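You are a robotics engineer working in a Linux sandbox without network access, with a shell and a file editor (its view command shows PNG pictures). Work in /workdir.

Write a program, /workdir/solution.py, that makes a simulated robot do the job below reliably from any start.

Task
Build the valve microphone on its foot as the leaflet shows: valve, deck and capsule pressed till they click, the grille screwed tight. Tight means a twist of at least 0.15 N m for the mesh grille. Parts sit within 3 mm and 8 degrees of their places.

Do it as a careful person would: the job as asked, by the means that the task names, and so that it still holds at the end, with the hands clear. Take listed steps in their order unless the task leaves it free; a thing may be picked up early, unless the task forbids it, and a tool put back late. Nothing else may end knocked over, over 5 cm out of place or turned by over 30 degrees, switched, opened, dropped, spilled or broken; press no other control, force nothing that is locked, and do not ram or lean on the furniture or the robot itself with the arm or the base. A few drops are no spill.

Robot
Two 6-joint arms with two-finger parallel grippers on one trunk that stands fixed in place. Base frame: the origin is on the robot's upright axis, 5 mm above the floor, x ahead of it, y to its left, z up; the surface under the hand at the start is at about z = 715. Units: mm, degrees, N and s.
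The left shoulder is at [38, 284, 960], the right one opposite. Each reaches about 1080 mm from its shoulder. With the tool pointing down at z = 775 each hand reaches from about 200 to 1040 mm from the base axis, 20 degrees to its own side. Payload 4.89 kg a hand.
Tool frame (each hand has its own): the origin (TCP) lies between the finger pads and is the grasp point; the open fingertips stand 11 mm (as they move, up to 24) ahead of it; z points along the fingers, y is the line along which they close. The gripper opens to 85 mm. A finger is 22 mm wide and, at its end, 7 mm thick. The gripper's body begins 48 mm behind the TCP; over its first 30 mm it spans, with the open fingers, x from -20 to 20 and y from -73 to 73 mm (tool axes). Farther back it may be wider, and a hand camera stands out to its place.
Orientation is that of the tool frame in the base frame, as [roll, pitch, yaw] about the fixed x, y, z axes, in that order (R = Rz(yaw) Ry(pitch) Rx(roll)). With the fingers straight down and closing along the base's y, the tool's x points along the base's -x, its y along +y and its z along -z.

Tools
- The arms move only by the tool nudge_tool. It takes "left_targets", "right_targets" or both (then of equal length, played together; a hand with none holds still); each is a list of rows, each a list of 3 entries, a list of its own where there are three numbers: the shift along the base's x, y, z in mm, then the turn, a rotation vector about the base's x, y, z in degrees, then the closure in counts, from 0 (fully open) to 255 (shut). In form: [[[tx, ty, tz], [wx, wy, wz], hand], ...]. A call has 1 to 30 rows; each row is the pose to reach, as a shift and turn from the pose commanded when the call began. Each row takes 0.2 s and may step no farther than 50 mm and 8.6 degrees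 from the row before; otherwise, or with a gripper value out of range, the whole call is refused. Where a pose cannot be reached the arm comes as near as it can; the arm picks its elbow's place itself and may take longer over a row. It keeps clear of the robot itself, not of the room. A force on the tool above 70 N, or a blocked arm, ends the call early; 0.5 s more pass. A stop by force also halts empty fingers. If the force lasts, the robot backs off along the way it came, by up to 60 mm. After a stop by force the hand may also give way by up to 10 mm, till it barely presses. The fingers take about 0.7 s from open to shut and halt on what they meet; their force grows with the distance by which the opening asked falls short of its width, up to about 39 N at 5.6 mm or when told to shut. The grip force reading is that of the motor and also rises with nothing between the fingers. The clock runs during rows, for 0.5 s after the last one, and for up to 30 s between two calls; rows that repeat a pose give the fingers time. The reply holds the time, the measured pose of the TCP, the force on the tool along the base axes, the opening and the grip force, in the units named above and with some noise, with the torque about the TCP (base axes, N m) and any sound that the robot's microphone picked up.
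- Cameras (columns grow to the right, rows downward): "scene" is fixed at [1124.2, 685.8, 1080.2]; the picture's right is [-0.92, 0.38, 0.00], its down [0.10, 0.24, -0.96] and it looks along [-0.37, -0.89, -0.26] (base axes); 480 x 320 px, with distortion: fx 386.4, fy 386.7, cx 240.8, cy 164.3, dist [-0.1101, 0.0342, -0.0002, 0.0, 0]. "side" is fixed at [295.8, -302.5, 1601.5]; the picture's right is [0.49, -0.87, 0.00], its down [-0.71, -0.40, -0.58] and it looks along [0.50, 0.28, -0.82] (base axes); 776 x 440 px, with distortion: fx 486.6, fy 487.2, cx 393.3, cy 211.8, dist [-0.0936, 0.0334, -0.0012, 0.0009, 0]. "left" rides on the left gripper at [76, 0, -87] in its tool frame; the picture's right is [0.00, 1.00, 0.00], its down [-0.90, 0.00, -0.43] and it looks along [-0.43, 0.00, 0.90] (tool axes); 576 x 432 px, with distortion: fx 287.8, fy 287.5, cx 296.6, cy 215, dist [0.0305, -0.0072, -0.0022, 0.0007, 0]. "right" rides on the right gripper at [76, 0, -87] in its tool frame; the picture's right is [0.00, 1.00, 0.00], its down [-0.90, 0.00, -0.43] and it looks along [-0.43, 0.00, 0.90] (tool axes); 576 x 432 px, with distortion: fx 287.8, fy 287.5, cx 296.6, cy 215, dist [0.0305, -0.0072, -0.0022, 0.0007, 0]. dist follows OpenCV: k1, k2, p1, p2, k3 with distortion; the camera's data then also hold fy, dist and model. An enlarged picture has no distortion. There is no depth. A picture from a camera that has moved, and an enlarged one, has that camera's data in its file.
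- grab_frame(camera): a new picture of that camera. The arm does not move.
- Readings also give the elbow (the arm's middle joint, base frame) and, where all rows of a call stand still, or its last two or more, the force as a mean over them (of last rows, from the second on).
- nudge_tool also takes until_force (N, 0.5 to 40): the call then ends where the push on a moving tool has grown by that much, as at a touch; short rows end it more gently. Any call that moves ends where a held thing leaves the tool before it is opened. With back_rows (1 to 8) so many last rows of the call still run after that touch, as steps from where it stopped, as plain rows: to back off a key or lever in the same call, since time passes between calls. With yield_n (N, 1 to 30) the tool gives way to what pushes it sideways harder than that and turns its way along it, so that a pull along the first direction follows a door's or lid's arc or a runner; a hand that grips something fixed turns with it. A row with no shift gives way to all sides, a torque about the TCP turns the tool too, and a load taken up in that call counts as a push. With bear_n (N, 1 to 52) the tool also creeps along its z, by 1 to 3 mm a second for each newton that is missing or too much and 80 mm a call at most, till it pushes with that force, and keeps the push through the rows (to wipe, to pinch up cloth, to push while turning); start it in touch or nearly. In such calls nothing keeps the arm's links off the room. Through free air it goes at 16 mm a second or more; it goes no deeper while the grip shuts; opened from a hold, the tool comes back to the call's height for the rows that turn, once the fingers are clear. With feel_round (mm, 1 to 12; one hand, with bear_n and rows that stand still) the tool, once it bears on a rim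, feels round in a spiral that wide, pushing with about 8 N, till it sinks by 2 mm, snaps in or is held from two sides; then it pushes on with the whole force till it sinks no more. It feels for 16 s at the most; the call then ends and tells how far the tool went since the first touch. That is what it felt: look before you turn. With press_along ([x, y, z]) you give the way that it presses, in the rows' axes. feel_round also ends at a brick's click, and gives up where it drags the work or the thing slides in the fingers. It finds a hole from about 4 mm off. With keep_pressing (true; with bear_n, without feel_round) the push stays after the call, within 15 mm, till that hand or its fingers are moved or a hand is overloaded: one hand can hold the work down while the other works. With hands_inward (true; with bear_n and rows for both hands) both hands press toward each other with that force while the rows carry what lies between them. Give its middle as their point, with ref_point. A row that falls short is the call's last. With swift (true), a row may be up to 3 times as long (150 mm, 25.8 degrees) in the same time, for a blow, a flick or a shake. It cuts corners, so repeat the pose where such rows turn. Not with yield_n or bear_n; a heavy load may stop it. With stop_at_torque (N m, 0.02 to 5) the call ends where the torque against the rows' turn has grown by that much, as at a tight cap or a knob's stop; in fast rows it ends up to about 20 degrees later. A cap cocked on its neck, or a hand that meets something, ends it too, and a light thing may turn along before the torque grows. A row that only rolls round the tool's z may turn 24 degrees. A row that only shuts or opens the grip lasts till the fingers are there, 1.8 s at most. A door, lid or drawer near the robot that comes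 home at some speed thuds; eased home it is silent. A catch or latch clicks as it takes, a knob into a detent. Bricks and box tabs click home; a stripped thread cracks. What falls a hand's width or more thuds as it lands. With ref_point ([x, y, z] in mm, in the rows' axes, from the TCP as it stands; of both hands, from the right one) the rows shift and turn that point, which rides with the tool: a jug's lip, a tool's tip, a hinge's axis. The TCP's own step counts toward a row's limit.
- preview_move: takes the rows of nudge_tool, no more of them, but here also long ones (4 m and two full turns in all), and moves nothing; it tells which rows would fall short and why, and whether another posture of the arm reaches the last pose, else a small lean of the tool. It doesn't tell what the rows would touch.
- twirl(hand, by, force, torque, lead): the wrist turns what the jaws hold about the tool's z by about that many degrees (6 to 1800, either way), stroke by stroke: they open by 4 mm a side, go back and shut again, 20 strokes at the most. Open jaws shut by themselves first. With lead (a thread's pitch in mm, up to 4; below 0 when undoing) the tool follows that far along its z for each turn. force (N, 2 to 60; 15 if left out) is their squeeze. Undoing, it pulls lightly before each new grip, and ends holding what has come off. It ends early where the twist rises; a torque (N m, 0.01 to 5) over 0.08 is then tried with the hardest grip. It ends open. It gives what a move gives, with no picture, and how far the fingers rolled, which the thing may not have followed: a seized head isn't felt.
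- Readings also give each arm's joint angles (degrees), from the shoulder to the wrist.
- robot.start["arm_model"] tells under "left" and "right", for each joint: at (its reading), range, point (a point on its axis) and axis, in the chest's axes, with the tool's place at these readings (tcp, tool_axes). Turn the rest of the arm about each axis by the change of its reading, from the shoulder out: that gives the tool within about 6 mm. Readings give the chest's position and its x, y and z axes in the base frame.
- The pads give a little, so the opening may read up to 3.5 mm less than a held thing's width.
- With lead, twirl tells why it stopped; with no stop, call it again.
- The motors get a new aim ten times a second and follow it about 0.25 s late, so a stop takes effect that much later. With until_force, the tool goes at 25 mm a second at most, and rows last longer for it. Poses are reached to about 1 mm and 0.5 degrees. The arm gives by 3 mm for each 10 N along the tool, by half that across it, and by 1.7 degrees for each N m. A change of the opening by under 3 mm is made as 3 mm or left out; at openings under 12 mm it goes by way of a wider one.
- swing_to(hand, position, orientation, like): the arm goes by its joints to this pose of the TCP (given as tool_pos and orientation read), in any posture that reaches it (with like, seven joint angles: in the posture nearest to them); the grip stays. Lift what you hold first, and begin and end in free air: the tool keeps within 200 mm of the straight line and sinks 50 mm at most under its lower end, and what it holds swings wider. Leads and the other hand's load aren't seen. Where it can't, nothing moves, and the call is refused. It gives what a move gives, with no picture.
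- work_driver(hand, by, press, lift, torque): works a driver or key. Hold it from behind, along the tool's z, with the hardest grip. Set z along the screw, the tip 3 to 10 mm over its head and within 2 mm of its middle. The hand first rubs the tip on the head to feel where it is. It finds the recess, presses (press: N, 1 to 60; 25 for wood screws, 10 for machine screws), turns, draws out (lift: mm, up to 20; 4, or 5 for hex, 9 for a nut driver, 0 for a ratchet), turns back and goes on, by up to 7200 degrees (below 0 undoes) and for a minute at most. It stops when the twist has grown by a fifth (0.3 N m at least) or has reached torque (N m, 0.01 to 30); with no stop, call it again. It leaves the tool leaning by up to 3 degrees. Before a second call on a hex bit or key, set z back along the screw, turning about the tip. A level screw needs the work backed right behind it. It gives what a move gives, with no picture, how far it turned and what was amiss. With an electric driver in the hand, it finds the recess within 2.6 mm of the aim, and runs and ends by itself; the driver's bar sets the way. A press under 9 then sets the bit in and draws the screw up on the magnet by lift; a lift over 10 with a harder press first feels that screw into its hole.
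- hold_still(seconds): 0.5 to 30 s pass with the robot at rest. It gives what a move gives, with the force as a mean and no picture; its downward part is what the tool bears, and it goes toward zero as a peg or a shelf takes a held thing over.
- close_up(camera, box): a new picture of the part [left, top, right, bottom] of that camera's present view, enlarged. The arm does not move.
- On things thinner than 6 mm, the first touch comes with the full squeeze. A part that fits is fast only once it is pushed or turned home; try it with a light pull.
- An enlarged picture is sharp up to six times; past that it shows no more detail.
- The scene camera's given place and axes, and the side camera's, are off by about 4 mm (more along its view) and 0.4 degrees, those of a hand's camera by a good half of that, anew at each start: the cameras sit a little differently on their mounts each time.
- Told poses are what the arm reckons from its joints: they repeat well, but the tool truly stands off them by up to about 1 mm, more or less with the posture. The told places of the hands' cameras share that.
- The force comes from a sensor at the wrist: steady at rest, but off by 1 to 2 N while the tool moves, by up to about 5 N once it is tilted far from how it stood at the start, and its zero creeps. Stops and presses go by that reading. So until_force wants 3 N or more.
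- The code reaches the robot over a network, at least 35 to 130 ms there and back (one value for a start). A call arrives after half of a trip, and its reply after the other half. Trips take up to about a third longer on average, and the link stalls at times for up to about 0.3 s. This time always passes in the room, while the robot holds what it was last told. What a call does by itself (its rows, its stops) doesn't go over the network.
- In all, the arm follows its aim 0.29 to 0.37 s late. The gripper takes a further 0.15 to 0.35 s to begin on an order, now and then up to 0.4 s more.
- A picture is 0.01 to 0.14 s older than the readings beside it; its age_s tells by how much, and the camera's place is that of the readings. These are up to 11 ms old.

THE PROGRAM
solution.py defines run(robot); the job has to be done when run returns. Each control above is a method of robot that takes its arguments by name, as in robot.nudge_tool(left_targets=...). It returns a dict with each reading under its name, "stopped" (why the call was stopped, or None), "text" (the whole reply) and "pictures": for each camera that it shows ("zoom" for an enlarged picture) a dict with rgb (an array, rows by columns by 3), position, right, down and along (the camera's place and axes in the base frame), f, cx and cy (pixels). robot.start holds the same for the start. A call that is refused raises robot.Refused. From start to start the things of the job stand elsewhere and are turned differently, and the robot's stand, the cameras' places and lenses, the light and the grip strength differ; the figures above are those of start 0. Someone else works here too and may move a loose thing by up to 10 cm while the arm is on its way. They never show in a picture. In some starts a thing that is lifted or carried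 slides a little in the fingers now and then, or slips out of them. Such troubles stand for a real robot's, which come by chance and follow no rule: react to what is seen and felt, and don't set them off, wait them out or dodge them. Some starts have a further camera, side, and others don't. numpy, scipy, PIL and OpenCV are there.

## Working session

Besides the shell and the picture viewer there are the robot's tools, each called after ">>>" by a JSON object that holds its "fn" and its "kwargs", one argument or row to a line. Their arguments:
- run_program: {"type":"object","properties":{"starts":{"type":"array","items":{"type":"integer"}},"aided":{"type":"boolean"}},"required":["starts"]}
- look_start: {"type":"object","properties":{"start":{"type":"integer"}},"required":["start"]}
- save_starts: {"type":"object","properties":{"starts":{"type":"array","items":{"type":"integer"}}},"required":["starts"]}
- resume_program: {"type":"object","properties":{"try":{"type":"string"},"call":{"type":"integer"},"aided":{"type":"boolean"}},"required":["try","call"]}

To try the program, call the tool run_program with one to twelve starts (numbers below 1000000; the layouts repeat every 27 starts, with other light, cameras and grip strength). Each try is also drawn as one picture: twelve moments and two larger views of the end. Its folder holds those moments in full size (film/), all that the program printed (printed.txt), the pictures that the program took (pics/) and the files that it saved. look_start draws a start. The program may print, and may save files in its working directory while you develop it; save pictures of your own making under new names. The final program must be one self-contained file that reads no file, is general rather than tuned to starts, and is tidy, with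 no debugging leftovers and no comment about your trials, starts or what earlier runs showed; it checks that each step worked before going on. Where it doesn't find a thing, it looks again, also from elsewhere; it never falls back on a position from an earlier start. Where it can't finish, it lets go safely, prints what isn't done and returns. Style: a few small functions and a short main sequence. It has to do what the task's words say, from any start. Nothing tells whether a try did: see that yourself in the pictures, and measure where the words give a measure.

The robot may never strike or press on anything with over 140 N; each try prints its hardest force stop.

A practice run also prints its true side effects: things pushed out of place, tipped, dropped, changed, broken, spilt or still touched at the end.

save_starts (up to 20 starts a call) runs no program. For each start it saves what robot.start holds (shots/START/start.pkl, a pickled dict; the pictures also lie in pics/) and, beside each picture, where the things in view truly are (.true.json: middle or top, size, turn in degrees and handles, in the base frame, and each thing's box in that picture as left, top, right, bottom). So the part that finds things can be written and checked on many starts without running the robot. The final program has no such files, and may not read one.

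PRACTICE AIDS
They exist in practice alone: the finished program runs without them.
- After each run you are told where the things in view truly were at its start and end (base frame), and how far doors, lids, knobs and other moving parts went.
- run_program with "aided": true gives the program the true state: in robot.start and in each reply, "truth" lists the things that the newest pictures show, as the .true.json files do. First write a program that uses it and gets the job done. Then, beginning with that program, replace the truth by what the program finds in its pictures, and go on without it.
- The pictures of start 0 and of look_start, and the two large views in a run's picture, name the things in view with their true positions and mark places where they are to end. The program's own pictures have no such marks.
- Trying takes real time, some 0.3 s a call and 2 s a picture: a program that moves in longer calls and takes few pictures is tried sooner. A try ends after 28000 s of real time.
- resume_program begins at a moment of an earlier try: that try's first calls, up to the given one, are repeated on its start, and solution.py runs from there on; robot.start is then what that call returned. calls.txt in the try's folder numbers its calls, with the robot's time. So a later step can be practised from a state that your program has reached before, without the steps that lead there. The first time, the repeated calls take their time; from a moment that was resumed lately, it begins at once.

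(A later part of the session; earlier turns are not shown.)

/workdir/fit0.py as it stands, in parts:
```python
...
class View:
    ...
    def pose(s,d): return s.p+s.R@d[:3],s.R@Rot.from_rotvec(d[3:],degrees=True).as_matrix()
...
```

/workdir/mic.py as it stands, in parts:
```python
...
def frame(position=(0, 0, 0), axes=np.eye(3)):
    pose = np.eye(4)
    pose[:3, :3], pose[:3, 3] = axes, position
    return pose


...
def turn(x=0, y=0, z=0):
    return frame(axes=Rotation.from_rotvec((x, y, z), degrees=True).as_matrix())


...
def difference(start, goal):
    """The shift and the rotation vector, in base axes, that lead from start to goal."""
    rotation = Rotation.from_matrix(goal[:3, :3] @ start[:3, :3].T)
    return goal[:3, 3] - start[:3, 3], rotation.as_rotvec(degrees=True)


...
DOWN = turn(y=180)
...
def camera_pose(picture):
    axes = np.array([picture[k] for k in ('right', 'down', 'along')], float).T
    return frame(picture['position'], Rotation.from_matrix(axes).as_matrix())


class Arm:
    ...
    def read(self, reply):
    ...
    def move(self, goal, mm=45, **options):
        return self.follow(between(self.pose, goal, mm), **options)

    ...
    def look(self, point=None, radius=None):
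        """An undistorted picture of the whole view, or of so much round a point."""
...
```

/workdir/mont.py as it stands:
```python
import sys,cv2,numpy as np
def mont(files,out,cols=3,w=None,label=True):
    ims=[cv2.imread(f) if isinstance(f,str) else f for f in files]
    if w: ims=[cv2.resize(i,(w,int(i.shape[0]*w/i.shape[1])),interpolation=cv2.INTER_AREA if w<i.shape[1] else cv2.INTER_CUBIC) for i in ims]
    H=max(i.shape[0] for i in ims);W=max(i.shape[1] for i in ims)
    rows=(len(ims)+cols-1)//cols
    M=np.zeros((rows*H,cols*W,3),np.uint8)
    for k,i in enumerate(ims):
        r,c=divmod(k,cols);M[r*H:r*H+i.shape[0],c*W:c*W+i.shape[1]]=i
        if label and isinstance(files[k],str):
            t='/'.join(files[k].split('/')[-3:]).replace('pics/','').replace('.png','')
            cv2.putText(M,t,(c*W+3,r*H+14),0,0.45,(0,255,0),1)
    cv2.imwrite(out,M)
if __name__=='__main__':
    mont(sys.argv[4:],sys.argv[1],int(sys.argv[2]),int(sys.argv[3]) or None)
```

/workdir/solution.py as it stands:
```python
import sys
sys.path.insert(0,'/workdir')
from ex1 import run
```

>>> {"fn": "run_program", "kwargs": {
  "starts": [7,15]
}}

```text
start 7: the program crashed; ended at 150 s after 140 calls; force stops 0; side effects: none; picture: runs/010_start7/film.png
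truly, at the start (base frame, mm): transformer can middle [757.0, 416.0, 731.0], turned -156.0 degrees; round circuit card middle [937.0, 546.0, 727.0], turned -47.0 degrees; trim ring middle [639.0, 235.0, 734.0], turned 94.0 degrees; body tube middle [766.0, 122.0, 774.0], turned 159.0 degrees; foam windscreen middle [856.0, 158.0, 758.0], turned -132.0 degrees; miniature valve middle [901.0, 371.0, 755.0], turned -132.0 degrees; capsule deck middle [1038.0, 304.0, 741.0], turned 82.0 degrees; microphone capsule middle [950.0, 129.0, 729.0], turned -111.0 degrees; mesh grille middle [654.0, 98.0, 745.0], turned 176.0 degrees; yellow duster middle [753.0, -67.0, 737.0], its own corners [[692.0, -138.0, 720.0], [750.0, -50.0, 720.0], [867.0, -40.0, 720.0], [748.0, -171.0, 720.0]], 30% lying open; coiled lead middle [864.0, -258.0, 1130.0], turned -42.0 degrees
truly, at the end (base frame, mm): transformer can middle [831.0, 292.0, 794.0], turned -128.0 degrees; round circuit card middle [832.0, 293.0, 812.0], turned 48.0 degrees; trim ring middle [639.0, 235.0, 734.0], turned 94.0 degrees; body tube middle [766.0, 122.0, 774.0], turned 159.0 degrees; foam windscreen middle [856.0, 158.0, 758.0], turned -132.0 degrees; miniature valve middle [831.0, 293.0, 836.0], turned -77.0 degrees; capsule deck middle [831.0, 293.0, 871.0], turned 48.0 degrees; microphone capsule middle [950.0, 129.0, 729.0], turned -111.0 degrees; mesh grille middle [654.0, 98.0, 745.0], turned 176.0 degrees; microphone foot middle [831.0, 293.0, 800.0], turned -132.0 degrees; microphone job board middle [851.0, 276.0, 726.0], turned -132.0 degrees; capsule holder middle [978.0, 302.0, 737.0], turned -132.0 degrees; microphone leaflet middle [1126.0, 100.0, 852.0], turned -137.0 degrees; coiled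 lead middle [864.0, -258.0, 1130.0], turned -42.0 degrees; yellow duster middle [753.0, -67.0, 737.0], its own corners [[692.0, -138.0, 720.0], [750.0, -50.0, 720.0], [867.0, -40.0, 720.0], [748.0, -171.0, 720.0]], 30% lying open
out the tool's z of: [170.0, -170.0]"]
   push 130.02 [ 0.36 -0.3 ]: t=139.8 z=888.80 F=[1.6 0.1 7.6] M=[0.01 0.13 0.01] w=40.3 stopped=None ["left joints allow a turn about the tool's z of: [170.0, -170.0]"]
   push 129.03 [ 0.01 -0.06]: t=140.7 z=887.80 F=[0.7 2.6 9.8] M=[ 0.    0.03 -0.03] w=40.3 stopped=None ["left joints allow a turn about the tool's z of: [170.0, -170.0]", 'heard: snap']
   push 129.03 [0.01 0.04]: t=141.5 z=887.80 F=[ 0.8  0.4 11.4] M=[-0.01  0.07 -0.01] w=40.3 stopped=None ["left joints allow a turn about the tool's z of: [170.0, -170.0]"]
   push 129.03 [ 0.01 -0.06]: t=142.4 z=887.80 F=[ 0.2  2.7 13.4] M=[ 0.    0.09 -0.03] w=40.3 stopped=None ["left joints allow a turn about the tool's z of: [170.0, -170.0]"]
   push 129.03 [ 0.01 -0.06]: t=143.2 z=887.80 F=[ 0.3  0.5 15. ] M=[-0.01  0.13 -0.01] w=40.3 stopped=None ["left joints allow a turn about the tool's z of: [170.0, -170.0]"]
   push 129.03 [ 0.01 -0.06]: t=144.1 z=887.80 F=[-0.2  0.4 19.1] M=[0.01 0.2  0.01] w=40.3 stopped=None ["left joints allow a turn about the tool's z of: [170.0, -170.0]"]
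   push 129.04 [ 0.06 -0.06]: t=145.0 z=887.80 F=[ 0.1  0.6 20.4] M=[-0.01  0.22  0.  ] w=40.3 stopped=None ["left joints allow a turn about the tool's z of: [170.0, -170.0]"]
   relax: t=145.9 z=887.80 F=[ 0.8  0.2 11.7] M=[0.   0.08 0.01] w=40.3 stopped=None ["left joints allow a turn about the tool's z of: [170.0, -170.0]"]
   open: t=147.6 z=887.80 F=[1.5 0.4 0.2] M=[-0.07  0.15 -0.03] w=48.8 stopped=None ["left joints allow a turn about the tool's z of: [170.0, -170.0]"]
  seated 0.9383969831694826 [ -0.07  -0.23 129.21]
capsule plan 997.1341967200823 (8.6, 15, np.int64(105), np.int64(0))
Traceback (most recent call last):
  File "/workdir/ex1.py", line 69, in run
    part=world.parts[n];held,seat,w=pick(world,arm,part,foot.pose@shift(z=SEAT[n][0]*s))
                                    ~~~~^^^^^^^^^^^^^^^^^^^^^^^^^^^^^^^^^^^^^^^^^^^^^^^^
  File "/workdir/ex1.py", line 43, in pick
    G,seat,w=plan(world,arm,part,seat,part.name in('card','deck'))
             ~~~~^^^^^^^^^^^^^^^^^^^^^^^^^^^^^^^^^^^^^^^^^^^^^^^^^
  File "/workdir/ex1.py", line 22, in plan
    if best[0]>500: raise Trouble('no plan')
                    ^^^^^^^^^^^^^^^^^^^^^^^^
mic.Trouble: no plan

start 15: the program crashed; ended at 148 s after 140 calls; force stops 0; side effects: none; picture: runs/010_start15/film.png
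truly, at the start (base frame, mm): transformer can middle [958.0, 145.0, 733.0], turned -88.0 degrees; round circuit card middle [1062.0, 258.0, 729.0], turned -164.0 degrees; trim ring middle [630.0, 281.0, 716.0], turned -57.0 degrees; body tube middle [808.0, 107.0, 763.0], turned -23.0 degrees; foam windscreen middle [690.0, -8.0, 736.0], turned -140.0 degrees; miniature valve middle [913.0, 306.0, 744.0], turned -135.0 degrees; capsule deck middle [785.0, 369.0, 720.0], turned 124.0 degrees; microphone capsule middle [770.0, 296.0, 732.0], turned 34.0 degrees; mesh grille middle [610.0, 114.0, 736.0], turned 61.0 degrees; yellow duster middle [735.0, -125.0, 729.0], its own corners [[669.0, -191.0, 712.0], [733.0, -107.0, 712.0], [850.0, -105.0, 712.0], [723.0, -228.0, 712.0]], 30% lying open; coiled lead middle [832.0, -322.0, 1121.0], turned -45.0 degrees
truly, at the end (base frame, mm): transformer can middle [837.0, 230.0, 782.0], turned -31.0 degrees; round circuit card middle [837.0, 230.0, 799.0], turned -135.0 degrees; trim ring middle [630.0, 281.0, 716.0], turned -57.0 degrees; body tube middle [808.0, 107.0, 763.0], turned -23.0 degrees; foam windscreen middle [690.0, -8.0, 736.0], turned -140.0 degrees; miniature valve middle [837.0, 230.0, 817.0], turned -91.0 degrees; capsule deck middle [837.0, 230.0, 856.0], turned 46.0 degrees; microphone capsule middle [770.0, 296.0, 732.0], turned 34.0 degrees; mesh grille middle [610.0, 114.0, 736.0], turned 61.0 degrees; microphone foot middle [836.0, 230.0, 787.0], turned -135.0 degrees; microphone job board middle [854.0, 212.0, 717.0], turned -135.0 degrees; capsule holder middle [986.0, 233.0, 728.0], turned -135.0 degrees; microphone leaflet middle [1137.0, 39.0, 844.0], turned -134.0 degrees; coiled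 lead middle [832.0, -322.0, 1121.0], turned -45.0 degrees; yellow duster middle [735.0, -125.0, 729.0], its own corners [[669.0, -191.0, 712.0], [733.0, -107.0, 712.0], [850.0, -105.0, 712.0], [723.0, -228.0, 712.0]], 30% lying open
urn about the tool's z of: [90.0, -250.0]"]
   push 133.78 [-0.19 -0.93]: t=137.8 z=876.80 F=[-2.9  0.9 17. ] M=[-0.01  0.23 -0.14] w=38.0 stopped=None ["left joints allow a turn about the tool's z of: [90.0, -250.0]"]
   push 133.78 [-0.15 -0.93]: t=138.7 z=876.80 F=[-4.   1.2 20.4] M=[-0.02  0.22 -0.17] w=38.0 stopped=None ["left joints allow a turn about the tool's z of: [90.0, -250.0]"]
   push 133.67 [-0.15 -0.93]: t=139.5 z=876.70 F=[-4.6  1.  22.1] M=[ 0.02  0.19 -0.19] w=38.0 stopped=None ["left joints allow a turn about the tool's z of: [90.0, -250.0]"]
   push 133.57 [-0.01 -1.03]: t=140.4 z=876.60 F=[-4.7 -1.1 23.7] M=[-0.01  0.15 -0.21] w=38.0 stopped=None ["left joints allow a turn about the tool's z of: [90.0, -250.0]"]
   push 133.47 [ 0.04 -1.03]: t=141.3 z=876.50 F=[-4.7 -1.1 25.5] M=[ 0.01  0.2  -0.24] w=38.0 stopped=None ["left joints allow a turn about the tool's z of: [90.0, -250.0]"]
   push 126.76 [-0.05 -1.03]: t=142.2 z=870.00 F=[-3.3 -1.1 17.2] M=[-0.13  0.11 -0.04] w=38.0 stopped=None ["left joints allow a turn about the tool's z of: [90.0, -250.0]"]
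   push 126.76 [-0.05 -1.03]: t=143.0 z=870.00 F=[-3.5 -0.9 19.1] M=[-0.1   0.07 -0.04] w=38.0 stopped=None ["left joints allow a turn about the tool's z of: [90.0, -250.0]"]
   relax: t=143.9 z=870.10 F=[-1.6 -1.4 10.3] M=[-0.12  0.   -0.04] w=38.0 stopped=None ["left joints allow a turn about the tool's z of: [90.0, -250.0]"]
   open: t=145.6 z=870.10 F=[-0.3  0.5  0.1] M=[-0.08 -0.03  0.01] w=46.8 stopped=None ["left joints allow a turn about the tool's z of: [90.0, -250.0]"]
  seated 0.9640006617495888 [ -0.43   0.17 129.88]
capsule plan 994.1063998463175 (8.6, 0, np.int64(330), np.int64(0))
Traceback (most recent call last):
  File "/workdir/ex1.py", line 69, in run
    part=world.parts[n];held,seat,w=pick(world,arm,part,foot.pose@shift(z=SEAT[n][0]*s))
                                    ~~~~^^^^^^^^^^^^^^^^^^^^^^^^^^^^^^^^^^^^^^^^^^^^^^^^
  File "/workdir/ex1.py", line 43, in pick
    G,seat,w=plan(world,arm,part,seat,part.name in('card','deck'))
             ~~~~^^^^^^^^^^^^^^^^^^^^^^^^^^^^^^^^^^^^^^^^^^^^^^^^^
  File "/workdir/ex1.py", line 22, in plan
    if best[0]>500: raise Trouble('no plan')
                    ^^^^^^^^^^^^^^^^^^^^^^^^
mic.Trouble: no plan
```

```bash
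cd /workdir && for s in 7 15; do sed -e 's/"left joints allow[^"]*"//; s/array//g' runs/010_start$s/printed.txt | cut -c1-150 | head -90; done
```

```text
pads 0.9419149671282088 (([3.03, 1.21, 1.87]), ([0.17, 0.36, 0.05]))
0.5511084736639033
foot 0.862573350198436 1.0179627377588198 [830.97 294.61 730.79] (([3.08, 0.5 , 1.92]), ([-0.05,  0.32, -0.18]))
foot 0.8630458918055871 1.017907407611146 [830.97 294.63 730.8 ] (([3.08, 0.5 , 1.92]), ([-0.05,  0.32, -0.19]))
can plan -6.392973890947985 (14.8, 0, np.int64(165), np.int64(165))
  pre 0.927089104285607 (([-0.03,  0.42, -1.33]), ([ 0.22, -0.21, -0.04]))
   grip: t=36.6 z=758.00 F=[ 0.2  0.  -0.1] M=[0.   0.04 0.01] w=21.1 stopped=None []
  inhand 0.8684791718553376 (([-0.56, -0.23,  0.14]), ([-0.1 , -0.4 ,  0.04]))
  inhand 0.8575977001314848 (([-0.06,  0.04,  0.18]), ([-0.06,  0.1 ,  0.02]))
  foot 0.8401582547319614 (([-0.13, -0.16, -0.07]), ([0.  , 0.03, 0.2 ]))
  inhand 0.6928805681615094 (([-0.02, -0.08,  0.04]), ([0.26, 0.02, 3.62]))
  foot 0.7995940059064383 (([ 0.32, -0.6 ,  0.21]), ([-0.01,  0.02, -0.18]))
   hover: t=47.4 z=832.30 F=[ 0.1  0.2 -0.5] M=[-0.05  0.02  0.01] w=21.1 stopped=None []
   touch 48.99 [0.07 0.21]: t=49.3 z=821.00 F=[ 0.  -0.2  0.1] M=[0.04 0.   0.01] w=21.1 stopped=stopped in row 6 (left hand): the force on the tool c
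   open: t=50.5 z=821.00 F=[ 0.3 -0.2  0.6] M=[0.02 0.03 0.02] w=30.0 stopped=None []
  seated 0.9335187383058692 [ 0.31 -0.36 49.88]
card plan -7.115306916379662 (4.2, 0, np.int64(0), np.int64(180))
  pre 0.8888232724886413 (([-0.41,  0.65, -1.42]), ([0.04, 0.07, 0.35]))
   grip: t=61.4 z=747.10 F=[0.6 0.3 0.2] M=[-0.06  0.1   0.  ] w=24.1 stopped=None []
  inhand 0.8463022074568163 (([-0.43, -0.45, -0.47]), ([-0.19, -0.54, -0.59]))
  inhand 0.83290274284746 (([-0.  ,  0.02,  0.02]), ([-0.07,  0.04,  0.23]))
  foot 0.7833640306515801 (([-0.08,  0.52, -0.26]), ([-0.01,  0.01,  0.12]))
  inhand 0.8188514709472656 (([ 0.01, -0.  , -0.02]), ([ 0.  , -0.01, -0.04]))
  foot 0.7869045526654889 (([ 0.05, -0.19, -0.04]), ([ 0.  , -0.01,  0.12]))
   hover: t=70.9 z=898.10 F=[0.1 0.  0.1] M=[0.   0.01 0.  ] w=24.1 stopped=None []
   touch 72.32 [0.58 0.2 ]: t=76.5 z=832.40 F=[ 0.2 -0.1  1.2] M=[0.01 0.06 0.02] w=24.1 stopped=stopped in row 25 (left hand): the force on the tool 
   open: t=77.8 z=832.40 F=[ 0.4 -0.4  0.4] M=[0.05 0.06 0.01] w=32.9 stopped=None []
  seated 0.9023802892458394 [-0.46  0.01 72.01]
valve plan -10.298415353330416 (18, 0, np.int64(135), np.int64(180))
  pre 0.9037469441458683 (([-0.59,  1.08, -1.18]), ([ 0.26, -0.09, -0.85]))
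   grip: t=87.3 z=773.90 F=[ 0.3 -0.1  0.6] M=[0.01 0.04 0.01] w=18.5 stopped=None []
  inhand 0.7299986432312401 (([-0.88,  0.07,  1.14]), ([-0.28,  0.23, -0.63]))
  inhand 0.7321709967278814 (([ 0.22, -0.06, -0.71]), ([ 0.14, -0.32, -0.11]))
  foot 0.7492286682128906 (([-0.03,  0.07, -0.14]), ([-0.01,  0.02, -0.14]))
  inhand 0.6455558530745967 (([ 0.14, -0.  , -0.19]), ([ 0.05, -0.  , -0.08]))
  foot 0.7216749560925387 (([-0.14, -0.15,  0.22]), ([-0.  ,  0.02, -0.04]))
   hover: t=97.1 z=864.10 F=[ 0.   0.3 -0.1] M=[-0.06  0.    0.01] w=18.1 stopped=None []
   touch 83.08 [ 0.53 -0.02]: t=98.5 z=858.40 F=[0.3 0.4 0.3] M=[-0.05  0.05  0.  ] w=18.1 stopped=stopped in row 4 (left hand): the force on the tool
   push 82.98 [0.73 0.09]: t=99.4 z=858.30 F=[0.  0.5 2.2] M=[-0.08 -0.01  0.01] w=18.1 stopped=None []
   push 82.89 [0.39 0.04]: t=100.2 z=858.20 F=[0.6 0.3 4.1] M=[-0.04  0.06  0.01] w=18.1 stopped=None []
   push 82.89 [ 0.63 -0.01]: t=101.1 z=858.20 F=[-0.4  0.6  5.9] M=[-0.1   0.05  0.01] w=18.1 stopped=None []
   push 82.69 [ 0.83 -0.01]: t=101.9 z=858.00 F=[-0.5  0.3  7.7] M=[-0.05  0.08  0.01] w=18.1 stopped=None []
   push 82.10 [ 0.64 -0.11]: t=102.8 z=857.40 F=[0.2 0.2 8.4] M=[-0.01  0.02  0.01] w=18.1 stopped=None []
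   push 82.10 [ 0.93 -0.11]: t=103.7 z=857.40 F=[-0.8  0.  10. ] M=[0.01 0.12 0.01] w=18.1 stopped=None []
   push 82.00 [ 0.89 -0.05]: t=104.5 z=857.30 F=[ 0.   0.3 11.4] M=[-0.03  0.07  0.01] w=18.1 stopped=None []
   push 80.24 [1.05 0.2 ]: t=105.4 z=855.50 F=[ 0.4  0.2 11.9] M=[-0.01  0.05  0.01] w=18.1 stopped=None []
   push 80.24 [1.05 0.2 ]: t=106.2 z=855.50 F=[-0.1  0.2 13.1] M=[0.   0.05 0.01] w=18.1 stopped=None []
   push 80.14 [1.05 0.1 ]: t=107.1 z=855.40 F=[-0.5  0.5 14.9] M=[-0.05  0.07  0.01] w=18.1 stopped=None []
   push 80.04 [1.05 0.1 ]: t=107.9 z=855.30 F=[-0.6  0.2 16.9] M=[0.01 0.15 0.02] w=18.1 stopped=None []
   push 79.35 [1.35 0.2 ]: t=108.8 z=854.60 F=[-1.4  0.3 18.3] M=[0.   0.09 0.  ] w=18.1 stopped=None []
   push 79.25 [1.35 0.2 ]: t=109.6 z=854.50 F=[-1.7  0.4 20.6] M=[-0.02  0.14  0.01] w=18.1 stopped=None []
   push 79.16 [1.35 0.2 ]: t=110.5 z=854.40 F=[-2.3  0.7 22.5] M=[-0.04  0.14  0.01] w=18.1 stopped=None []
   relax: t=111.3 z=854.60 F=[-0.3  0.2 13.6] M=[-0.01  0.05  0.02] w=18.1 stopped=None []
   open: t=113.6 z=855.10 F=[0.7 0.  0.2] M=[0.  0.1 0. ] w=26.6 stopped=None []
  seated 0.9215442310680043 [-0.08  0.42 80.3 ]
deck plan -2.487512941861464 (2.5, 30, np.int64(315), np.int64(135))
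  pre 0.8959324534346418 (([ 0.05,  1.2 , -0.9 ]), ([ 0.17,  0.06, -0.19]))
   grip: t=123.8 z=757.50 F=[ 1.3 -0.1  0. ] M=[-0.03  0.11  0.05] w=40.3 stopped=None []
  inhand 0.8772894380056313 (([-0.18, -0.31, -0.27]), ([-0.49,  0.17, -0.98]))
  inhand 0.8542874464348181 (([0.02, 0.01, 0.  ]), ([0.61, 0.06, 1.13]))
  foot 0.8364175029184626 (([ 0.36, -0.46, -0.05]), ([-0.04, -0.01,  0.08]))
  inhand 0.8322111670650653 (([-0.05, -0.02,  0.06]), ([-0.35, -0.  , -0.64]))
  foot 0.811399899996244 (([ 0.08, -0.02, -0.3 ]), ([-0.01, -0.01, -0.  ]))
   hover: t=131.9 z=896.30 F=[ 1.3  0.4 -0.3] M=[-0.07  0.13 -0.04] w=40.3 stopped=None []
   touch 135.21 [ 0.33 -0.65]: t=133.0 z=894.10 F=[ 1.4  0.3 -0.4] M=[-0.05  0.14 -0.04] w=40.3 stopped=stopped in row 3 (left hand): the force on the
   push 134.33 [ 0.17 -0.7 ]: t=133.9 z=893.20 F=[1.8 0.8 0.8] M=[-0.02  0.17 -0.02] w=40.3 stopped=None []
   push 131.78 [ 0.33 -0.11]: t=134.8 z=890.60 F=[ 1.5  1.2 -0.5] M=[-0.03  0.16 -0.04] w=40.3 stopped=None []
   push 131.88 [ 0.37 -0.15]: t=135.6 z=890.70 F=[ 1.4  0.5 -0.3] M=[-0.03  0.14 -0.03] w=40.3 stopped=None []
   push 130.50 [ 0.47 -0.35]: t=136.4 z=889.30 F=[ 1.8 -0.2 -0.5] M=[-0.01  0.17  0.  ] w=40.3 stopped=None []
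   push 130.31 [ 0.37 -0.3 ]: t=137.3 z=889.10 F=[ 1.9 -0.2  2.3] M=[0.03 0.18 0.02] w=40.3 stopped=None []
   push 130.21 [ 0.32 -0.3 ]: t=138.1 z=889.00 F=[ 1.9 -0.2  4.3] M=[0.04 0.16 0.02] w=40.3 stopped=None []
   push 130.11 [ 0.32 -0.3 ]: t=139.0 z=888.90 F=[1.9 0.  5.9] M=[0.03 0.15 0.01] w=40.3 stopped=None []
   push 130.02 [ 0.36 -0.3 ]: t=139.8 z=888.80 F=[1.6 0.1 7.6] M=[0.01 0.13 0.01] w=40.3 stopped=None []
   push 129.03 [ 0.01 -0.06]: t=140.7 z=887.80 F=[0.7 2.6 9.8] M=[ 0.    0.03 -0.03] w=40.3 stopped=None [, 'heard: snap']
   push 129.03 [0.01 0.04]: t=141.5 z=887.80 F=[ 0.8  0.4 11.4] M=[-0.01  0.07 -0.01] w=40.3 stopped=None []
   push 129.03 [ 0.01 -0.06]: t=142.4 z=887.80 F=[ 0.2  2.7 13.4] M=[ 0.    0.09 -0.03] w=40.3 stopped=None []
   push 129.03 [ 0.01 -0.06]: t=143.2 z=887.80 F=[ 0.3  0.5 15. ] M=[-0.01  0.13 -0.01] w=40.3 stopped=None []
   push 129.03 [ 0.01 -0.06]: t=144.1 z=887.80 F=[-0.2  0.4 19.1] M=[0.01 0.2  0.01] w=40.3 stopped=None []
   push 129.04 [ 0.06 -0.06]: t=145.0 z=887.80 F=[ 0.1  0.6 20.4] M=[-0.01  0.22  0.  ] w=40.3 stopped=None []
   relax: t=145.9 z=887.80 F=[ 0.8  0.2 11.7] M=[0.   0.08 0.01] w=40.3 stopped=None []
   open: t=147.6 z=887.80 F=[1.5 0.4 0.2] M=[-0.07  0.15 -0.03] w=48.8 stopped=None []
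  seated 0.9383969831694826 [ -0.07  -0.23 129.21]
capsule plan 997.1341967200823 (8.6, 15, np.int64(105), np.int64(0))
Traceback (most recent call last):
  File "/workdir/ex1.py", line 69, in run
    part=world.parts[n];held,seat,w=pick(world,arm,part,foot.pose@shift(z=SEAT[n][0]*s))
pads 0.9577971867152624 (([ 0.16,  2.33, -2.83]), ([0.03, 0.09, 0.25]))
0.7094951116324271
foot 0.8422179711357756 0.9683559754449178 [836.62 230.62 721.27] (([ 0.26,  2.09, -2.76]), ([-0.05,  0.02,  0.17]))
foot 0.8422475652510876 0.9684587392737498 [836.62 230.62 721.26] (([ 0.26,  2.08, -2.76]), ([-0.05,  0.02,  0.17]))
can plan -4.781779148194288 (14.8, 15, np.int64(75), np.int64(180))
  pre 0.8737478637695313 (([ 0.1 ,  0.72, -0.41]), ([-0.02, -0.24,  0.13]))
   grip: t=35.6 z=761.00 F=[-0.6 -0.3  0.1] M=[ 0.04 -0.09  0.02] w=20.0 stopped=None []
  inhand 0.8438616522427262 (([-1.39,  0.09,  1.18]), ([ 0.26, -0.57,  0.67]))
  inhand 0.7977574666341146 (([ 0.17, -0.02, -0.35]), ([ 0.1 , -0.22,  0.19]))
  foot 0.8146573697213715 (([-0.21, -0.16,  0.46]), ([-0.01,  0.01, -0.16]))
  inhand 0.7232190605734481 (([-0.05, -0.04,  0.02]), ([ 0.06, -0.1 , -0.07]))
  foot 0.7481331012577002 (([-0.13, -0.24,  0.42]), ([ 0.01,  0.01, -0.39]))
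   hover: t=46.7 z=820.20 F=[-0.2  0.1 -0.7] M=[ 0.   -0.05 -0.01] w=20.0 stopped=None []
   touch 48.79 [1.06 0.24]: t=48.6 z=809.30 F=[0.  0.3 0.6] M=[ 0.05 -0.01  0.  ] w=20.0 stopped=stopped in row 6 (left hand): the force on the tool c
   open: t=49.8 z=809.30 F=[ 0.1  0.  -0.1] M=[0.02 0.01 0.01] w=28.8 stopped=None []
  seated 0.9101347672311884 [-0.35  0.31 49.51]
card plan -3.2678353093323906 (4.2, 30, np.int64(165), np.int64(165))
  pre 0.9203814919660931 (([1.16, 0.55, 0.1 ]), ([-0.  , -0.09, -0.05]))
   grip: t=59.9 z=753.10 F=[-0.2 -0.4  0.9] M=[ 0.03 -0.03 -0.03] w=22.0 stopped=None []
  inhand 0.8522832658555772 (([-0.43, -0.7 ,  0.01]), ([-0.37, -0.02, -0.34]))
  inhand 0.8279486284569395 (([ 0.05,  0.02, -0.11]), ([-0.09, -0.01, -0.16]))
  foot 0.8248993915696977 (([ 0.4 ,  0.28, -0.29]), ([-0.  , -0.01,  0.4 ]))
  inhand 0.8259669104287791 (([ 0.01,  0.01, -0.  ]), ([0.37, 0.01, 0.64]))
  foot 0.8047162118042714 (([-0.1 ,  0.09, -0.05]), ([-0.  , -0.  ,  0.05]))
   hover: t=67.9 z=884.70 F=[-0.5  0.  -0.1] M=[ 0.03 -0.06 -0.02] w=22.0 stopped=None []
   touch 72.54 [-0.13 -0.  ]: t=73.2 z=822.50 F=[ 0.1 -0.7  1. ] M=[0.07 0.06 0.02] w=22.0 stopped=stopped in row 23 (left hand): the force on the too
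   open: t=74.5 z=822.50 F=[ 0.1 -0.5  0.4] M=[0.07 0.06 0.02] w=31.2 stopped=None []
  seated 0.8886942277874863 [-0.31 -0.3  71.61]
valve plan -10.332303917814158 (18, 0, np.int64(135), np.int64(180))
  pre 0.8489793970964957 (([ 0.52,  0.12, -0.71]), ([ 0.07, -0.06, -0.18]))
   grip: t=83.8 z=764.00 F=[-0.3  0.3 -0.1] M=[-0.05 -0.06  0.01] w=17.2 stopped=None []
  inhand 0.7654273673279645 (([-0.84, -0.01,  0.92]), ([-0.07,  0.15, -0.29]))
  inhand 0.7335054624330747 (([ 0.22, -0.02, -0.48]), ([ 0.03, -0.2 , -0.28]))
  foot 0.7586977397976209 (([-0.21, -0.22, -0.24]), ([-0.02,  0.01,  0.06]))
  inhand 0.6742064158121744 (([ 0.18,  0.  , -0.12]), ([ 0.04,  0.14, -0.01]))
  foot 0.7629716981132075 (([-0.05,  0.  ,  0.28]), ([-0.02,  0.01, -0.12]))
   hover: t=93.5 z=850.30 F=[-0.2  0.3 -0.6] M=[-0.03 -0.03  0.  ] w=17.2 stopped=None []
   touch 75.41 [-0.02  0.35]: t=95.5 z=837.60 F=[ 0.  -0.2  0.9] M=[0.08 0.   0.02] w=17.2 stopped=stopped in row 7 (left hand): the force on the tool
   push 75.31 [-0.07  0.3 ]: t=96.4 z=837.50 F=[-0.1 -0.1  2.1] M=[0.04 0.01 0.01] w=17.2 stopped=None []
   push 75.10 [0.03 0.3 ]: t=97.2 z=837.30 F=[-0.2 -0.1  3.8] M=[0.04 0.   0.01] w=17.2 stopped=None []
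   push 75.00 [0.23 0.2 ]: t=98.1 z=837.20 F=[-0.2  0.   6.1] M=[0.04 0.03 0.02] w=17.2 stopped=None []
   push 75.00 [0.58 0.25]: t=99.0 z=837.20 F=[-1.1  0.1 10.1] M=[0.05 0.07 0.01] w=17.2 stopped=None []
   push 74.69 [0.39 0.15]: t=99.9 z=836.90 F=[-0.4  0.  10.6] M=[ 0.09 -0.06  0.03] w=17.2 stopped=None []
   push 73.65 [0.58 0.15]: t=100.7 z=835.90 F=[-1.2  0.4 11.4] M=[0.09 0.08 0.02] w=17.2 stopped=None [, 'heard: snap']
   push 73.65 [0.59 0.15]: t=101.6 z=835.90 F=[-0.1 -0.2 12.7] M=[0.12 0.03 0.02] w=17.2 stopped=None []
   push 73.55 [0.69 0.05]: t=102.5 z=835.80 F=[-0.1  0.1 14.3] M=[0.09 0.06 0.02] w=17.2 stopped=None []
   push 73.55 [ 0.84 -0.11]: t=103.4 z=835.80 F=[-0.1  0.  16.4] M=[0.12 0.11 0.01] w=17.2 stopped=None []
   push 73.55 [ 0.89 -0.05]: t=104.2 z=835.80 F=[-0.9  0.2 18.5] M=[0.13 0.1  0.02] w=17.2 stopped=None []
   push 73.45 [0.94 0.  ]: t=105.1 z=835.70 F=[-1.8  0.7 22.2] M=[0.1  0.17 0.02] w=17.2 stopped=None []
   push 73.35 [1.04 0.  ]: t=106.0 z=835.60 F=[-2.4  0.7 24.1] M=[0.12 0.16 0.03] w=17.2 stopped=None []
   push 73.35 [1.04 0.  ]: t=106.9 z=835.60 F=[-2.9  0.7 25.6] M=[0.13 0.19 0.03] w=17.2 stopped=None []
   push 73.35 [1.14 0.  ]: t=107.8 z=835.60 F=[-3.4  0.8 27.7] M=[0.12 0.2  0.04] w=17.2 stopped=None []
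   relax: t=108.6 z=835.80 F=[-0.2  0.3 15. ] M=[0.08 0.09 0.02] w=17.2 stopped=None []
   open: t=110.1 z=835.20 F=[ 0.1 -0.7 -1.3] M=[0.09 0.02 0.02] w=26.0 stopped=None []
  seated 0.8854157483136212 [-0.23  0.57 75.05]
deck plan -7.114673050644928 (2.5, 0, np.int64(225), np.int64(45))
  pre 0.9472974275287829 (([ 0.75, -0.01, -0.19]), ([ 0.04, -0.17, -0.02]))
   grip: t=120.5 z=737.00 F=[ 0.   0.2 -0.4] M=[0.04 0.01 0.02] w=38.0 stopped=None []
  inhand 0.7713281347396526 (([-0.07, -0.22, -0.1 ]), ([ 0.06,  0.05, -0.65]))
  inhand 0.8191252208891369 (([-0.05, -0.03,  0.11]), ([0.1 , 0.01, 3.1 ]))
  foot 0.7886069281983771 (([ 0.25,  0.54, -0.17]), ([ 0.08, -0.01, -0.13]))
  inhand 0.8370544758248837 (([-0.02,  0.01,  0.03]), ([-0.02, -0.01,  0.27]))
  foot 0.7848814958296482 (([ 0.1 , -0.21, -0.21]), ([0.03, 0.02, 0.12]))
   hover: t=129.4 z=880.10 F=[-0.2  0.1 -1. ] M=[-0.01 -0.04  0.02] w=38.0 stopped=None []
   touch 133.88 [-0.24 -0.79]: t=130.7 z=876.90 F=[ 0.7  0.1 -0.5] M=[-0.01  0.09 -0.01] w=38.0 stopped=stopped in row 4 (left hand): the force on the
   push 133.88 [-0.34 -0.89]: t=131.6 z=876.90 F=[0.3 0.  1.8] M=[ 0.02  0.07 -0.02] w=38.0 stopped=None []
   push 133.88 [-0.34 -0.89]: t=132.5 z=876.90 F=[-0.1  0.2  3.6] M=[-0.01  0.07 -0.04] w=38.0 stopped=None []
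   push 133.88 [-0.29 -0.93]: t=133.4 z=876.90 F=[-0.4  0.3  5.5] M=[-0.01  0.11 -0.06] w=38.0 stopped=None []
   push 133.88 [-0.29 -0.93]: t=134.3 z=876.90 F=[-1.5  0.5  9.4] M=[ 0.01  0.11 -0.08] w=38.0 stopped=None []
   push 133.78 [-0.29 -0.93]: t=135.2 z=876.80 F=[-2.1  0.4 11.3] M=[ 0.03  0.11 -0.1 ] w=38.0 stopped=None []
   push 133.78 [-0.29 -0.93]: t=136.1 z=876.80 F=[-2.1  0.5 13.1] M=[ 0.03  0.18 -0.12] w=38.0 stopped=None []
   push 133.78 [-0.19 -0.93]: t=136.9 z=876.80 F=[-2.6  0.9 14.8] M=[-0.01  0.19 -0.14] w=38.0 stopped=None []
   push 133.78 [-0.19 -0.93]: t=137.8 z=876.80 F=[-2.9  0.9 17. ] M=[-0.01  0.23 -0.14] w=38.0 stopped=None []
   push 133.78 [-0.15 -0.93]: t=138.7 z=876.80 F=[-4.   1.2 20.4] M=[-0.02  0.22 -0.17] w=38.0 stopped=None []
   push 133.67 [-0.15 -0.93]: t=139.5 z=876.70 F=[-4.6  1.  22.1] M=[ 0.02  0.19 -0.19] w=38.0 stopped=None []
   push 133.57 [-0.01 -1.03]: t=140.4 z=876.60 F=[-4.7 -1.1 23.7] M=[-0.01  0.15 -0.21] w=38.0 stopped=None []
   push 133.47 [ 0.04 -1.03]: t=141.3 z=876.50 F=[-4.7 -1.1 25.5] M=[ 0.01  0.2  -0.24] w=38.0 stopped=None []
   push 126.76 [-0.05 -1.03]: t=142.2 z=870.00 F=[-3.3 -1.1 17.2] M=[-0.13  0.11 -0.04] w=38.0 stopped=None []
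   push 126.76 [-0.05 -1.03]: t=143.0 z=870.00 F=[-3.5 -0.9 19.1] M=[-0.1   0.07 -0.04] w=38.0 stopped=None []
   relax: t=143.9 z=870.10 F=[-1.6 -1.4 10.3] M=[-0.12  0.   -0.04] w=38.0 stopped=None []
   open: t=145.6 z=870.10 F=[-0.3  0.5  0.1] M=[-0.08 -0.03  0.01] w=46.8 stopped=None []
  seated 0.9640006617495888 [ -0.43   0.17 129.88]
capsule plan 994.1063998463175 (8.6, 0, np.int64(330), np.int64(0))
Traceback (most recent call last):
  File "/workdir/ex1.py", line 69, in run
    part=world.parts[n];held,seat,w=pick(world,arm,part,foot.pose@shift(z=SEAT[n][0]*s))
```

```bash
cd /workdir && ls runs/010_start15/dbg | tr '\n' ' '; python3 mont.py v/a.png 6 320 runs/010_start15/dbg/*.jpg
```

```text
001_foot.jpg 002_foot.jpg 003_foot.jpg 004_foot.jpg 005_can_pre.jpg 006_can_lift.jpg 007_can_held.jpg 008_can_foot.jpg 009_can_held.jpg 010_can_foot.jpg 011_can_seated.jpg 012_card_pre.jpg 013_card_lift.jpg 014_card_held.jpg 015_card_foot.jpg 016_card_held.jpg 017_card_foot.jpg 018_card_seated.jpg 019_valve_pre.jpg 020_valve_lift.jpg 021_valve_held.jpg 022_valve_foot.jpg 023_valve_held.jpg 024_valve_foot.jpg 025_valve_seated.jpg 026_deck_pre.jpg 027_deck_lift.jpg 028_deck_held.jpg 029_deck_foot.jpg 030_deck_held.jpg 031_deck_foot.jpg 032_deck_seated.jpg 
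```

View /workdir/v/a.png

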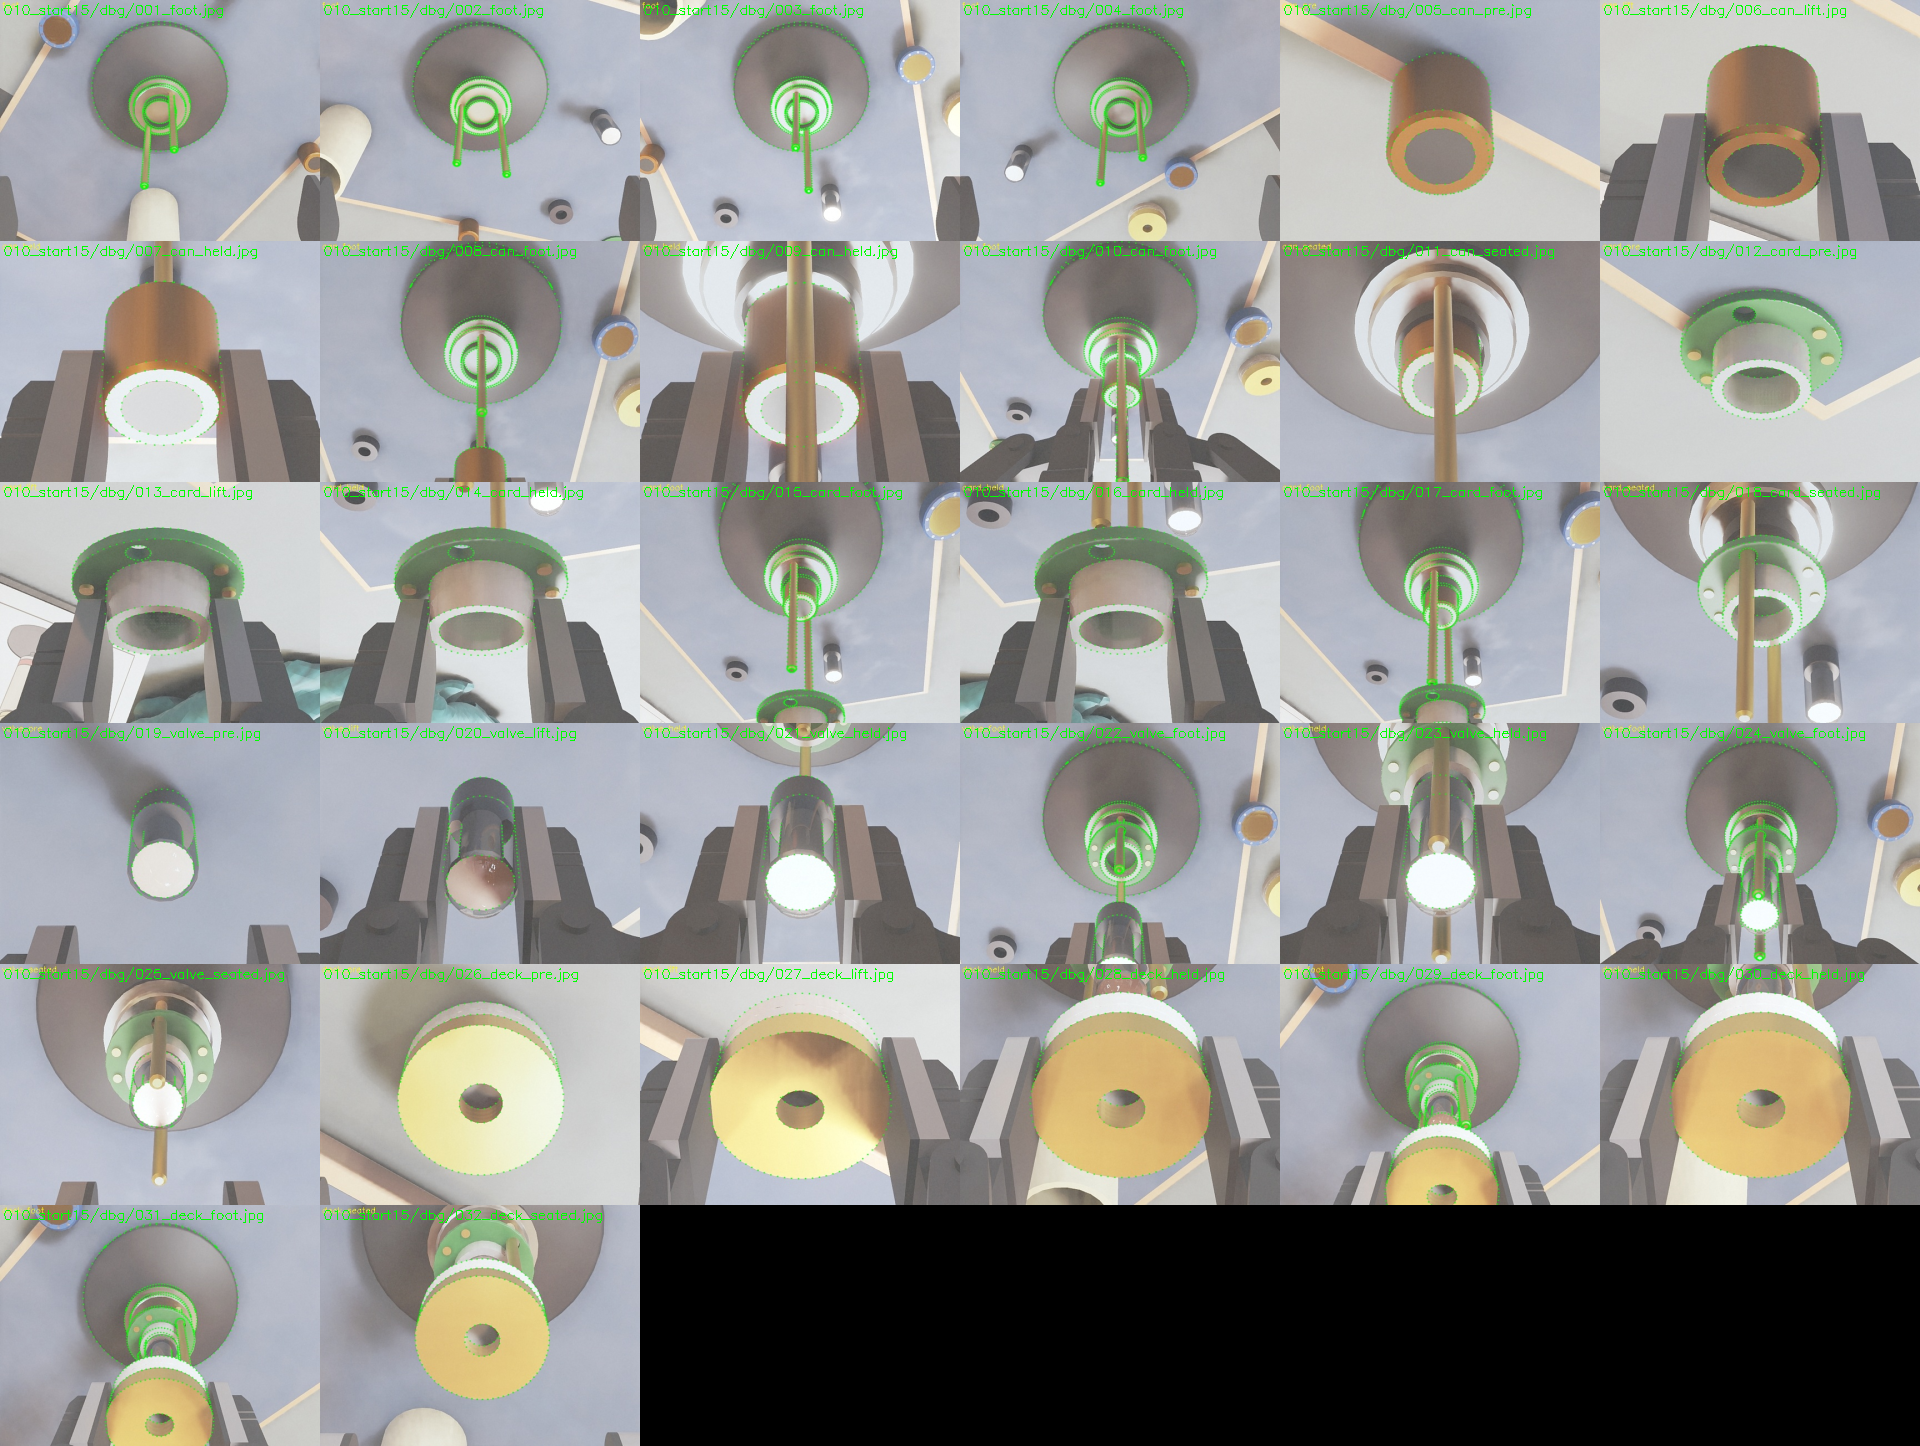

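```bash
cd /workdir && cat > ex2.py <<'E'
from dev import *
def run(robot):
    arm=Arm(robot,'left');cmd=np.zeros(3)
    arm.move(frame([820,250,900])@turn(z=40)@DOWN);arm.look();P0=arm.pose.copy()
    def go(tag,rows,pic=False,**k):
        nonlocal cmd
        r=arm.read(robot.nudge_tool(left_targets=[[list(map(float,x)),[0,0,0],0] for x in rows],**k));cmd=cmd+rows[-1]
        d,w=difference(P0,arm.pose);e=d-cmd
        P=camera_pose(robot.grab_frame(camera='left')['pictures']['left'])@inv(arm.told_eye);d,w=difference(P0,P)
        print(f'{tag:10s} t={r["time"]} cmd={cmd} read_err={e} pic_err={d-cmd} rot={w}',r['stopped'] or '')
    for k in range(4): go('hold',[np.zeros(3)]*5)
    for k in range(8): go('x+.3',[np.array([.3,0,0])])
    for k in range(8): go('x-.3',[np.array([-.3,0,0])])
    for k in range(8): go('y+.3',[np.array([0,.3,0])])
    for k in range(8): go('y-.3',[np.array([0,-.3,0])])
    for k in range(10): go('z-1',[np.array([0,0,-1.])])
    for k in range(4): go('z-5slow',[np.array([0,0,-1.])*i for i in range(1,6)])
    for k in range(3): go('hold',[np.zeros(3)]*10)
    for k in range(3): go('z+10',[np.array([0,0,10.])])
    for k in range(3): go('z-10 uf',[np.array([0,0,-2.5])*i for i in range(1,5)],until_force=4)
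    for k in range(3):
        go('kick',[np.array([5,-5,5.])*(-1)**k])
        go('dither',[np.array([1,1,1.])*a for a in(2,2,-1.5,-1.5,1,1,-.7,-.7,.4,.4,0,0)])
E
sed -i 's/ex1/ex2/' solution.py
```

```text
(no output)
```

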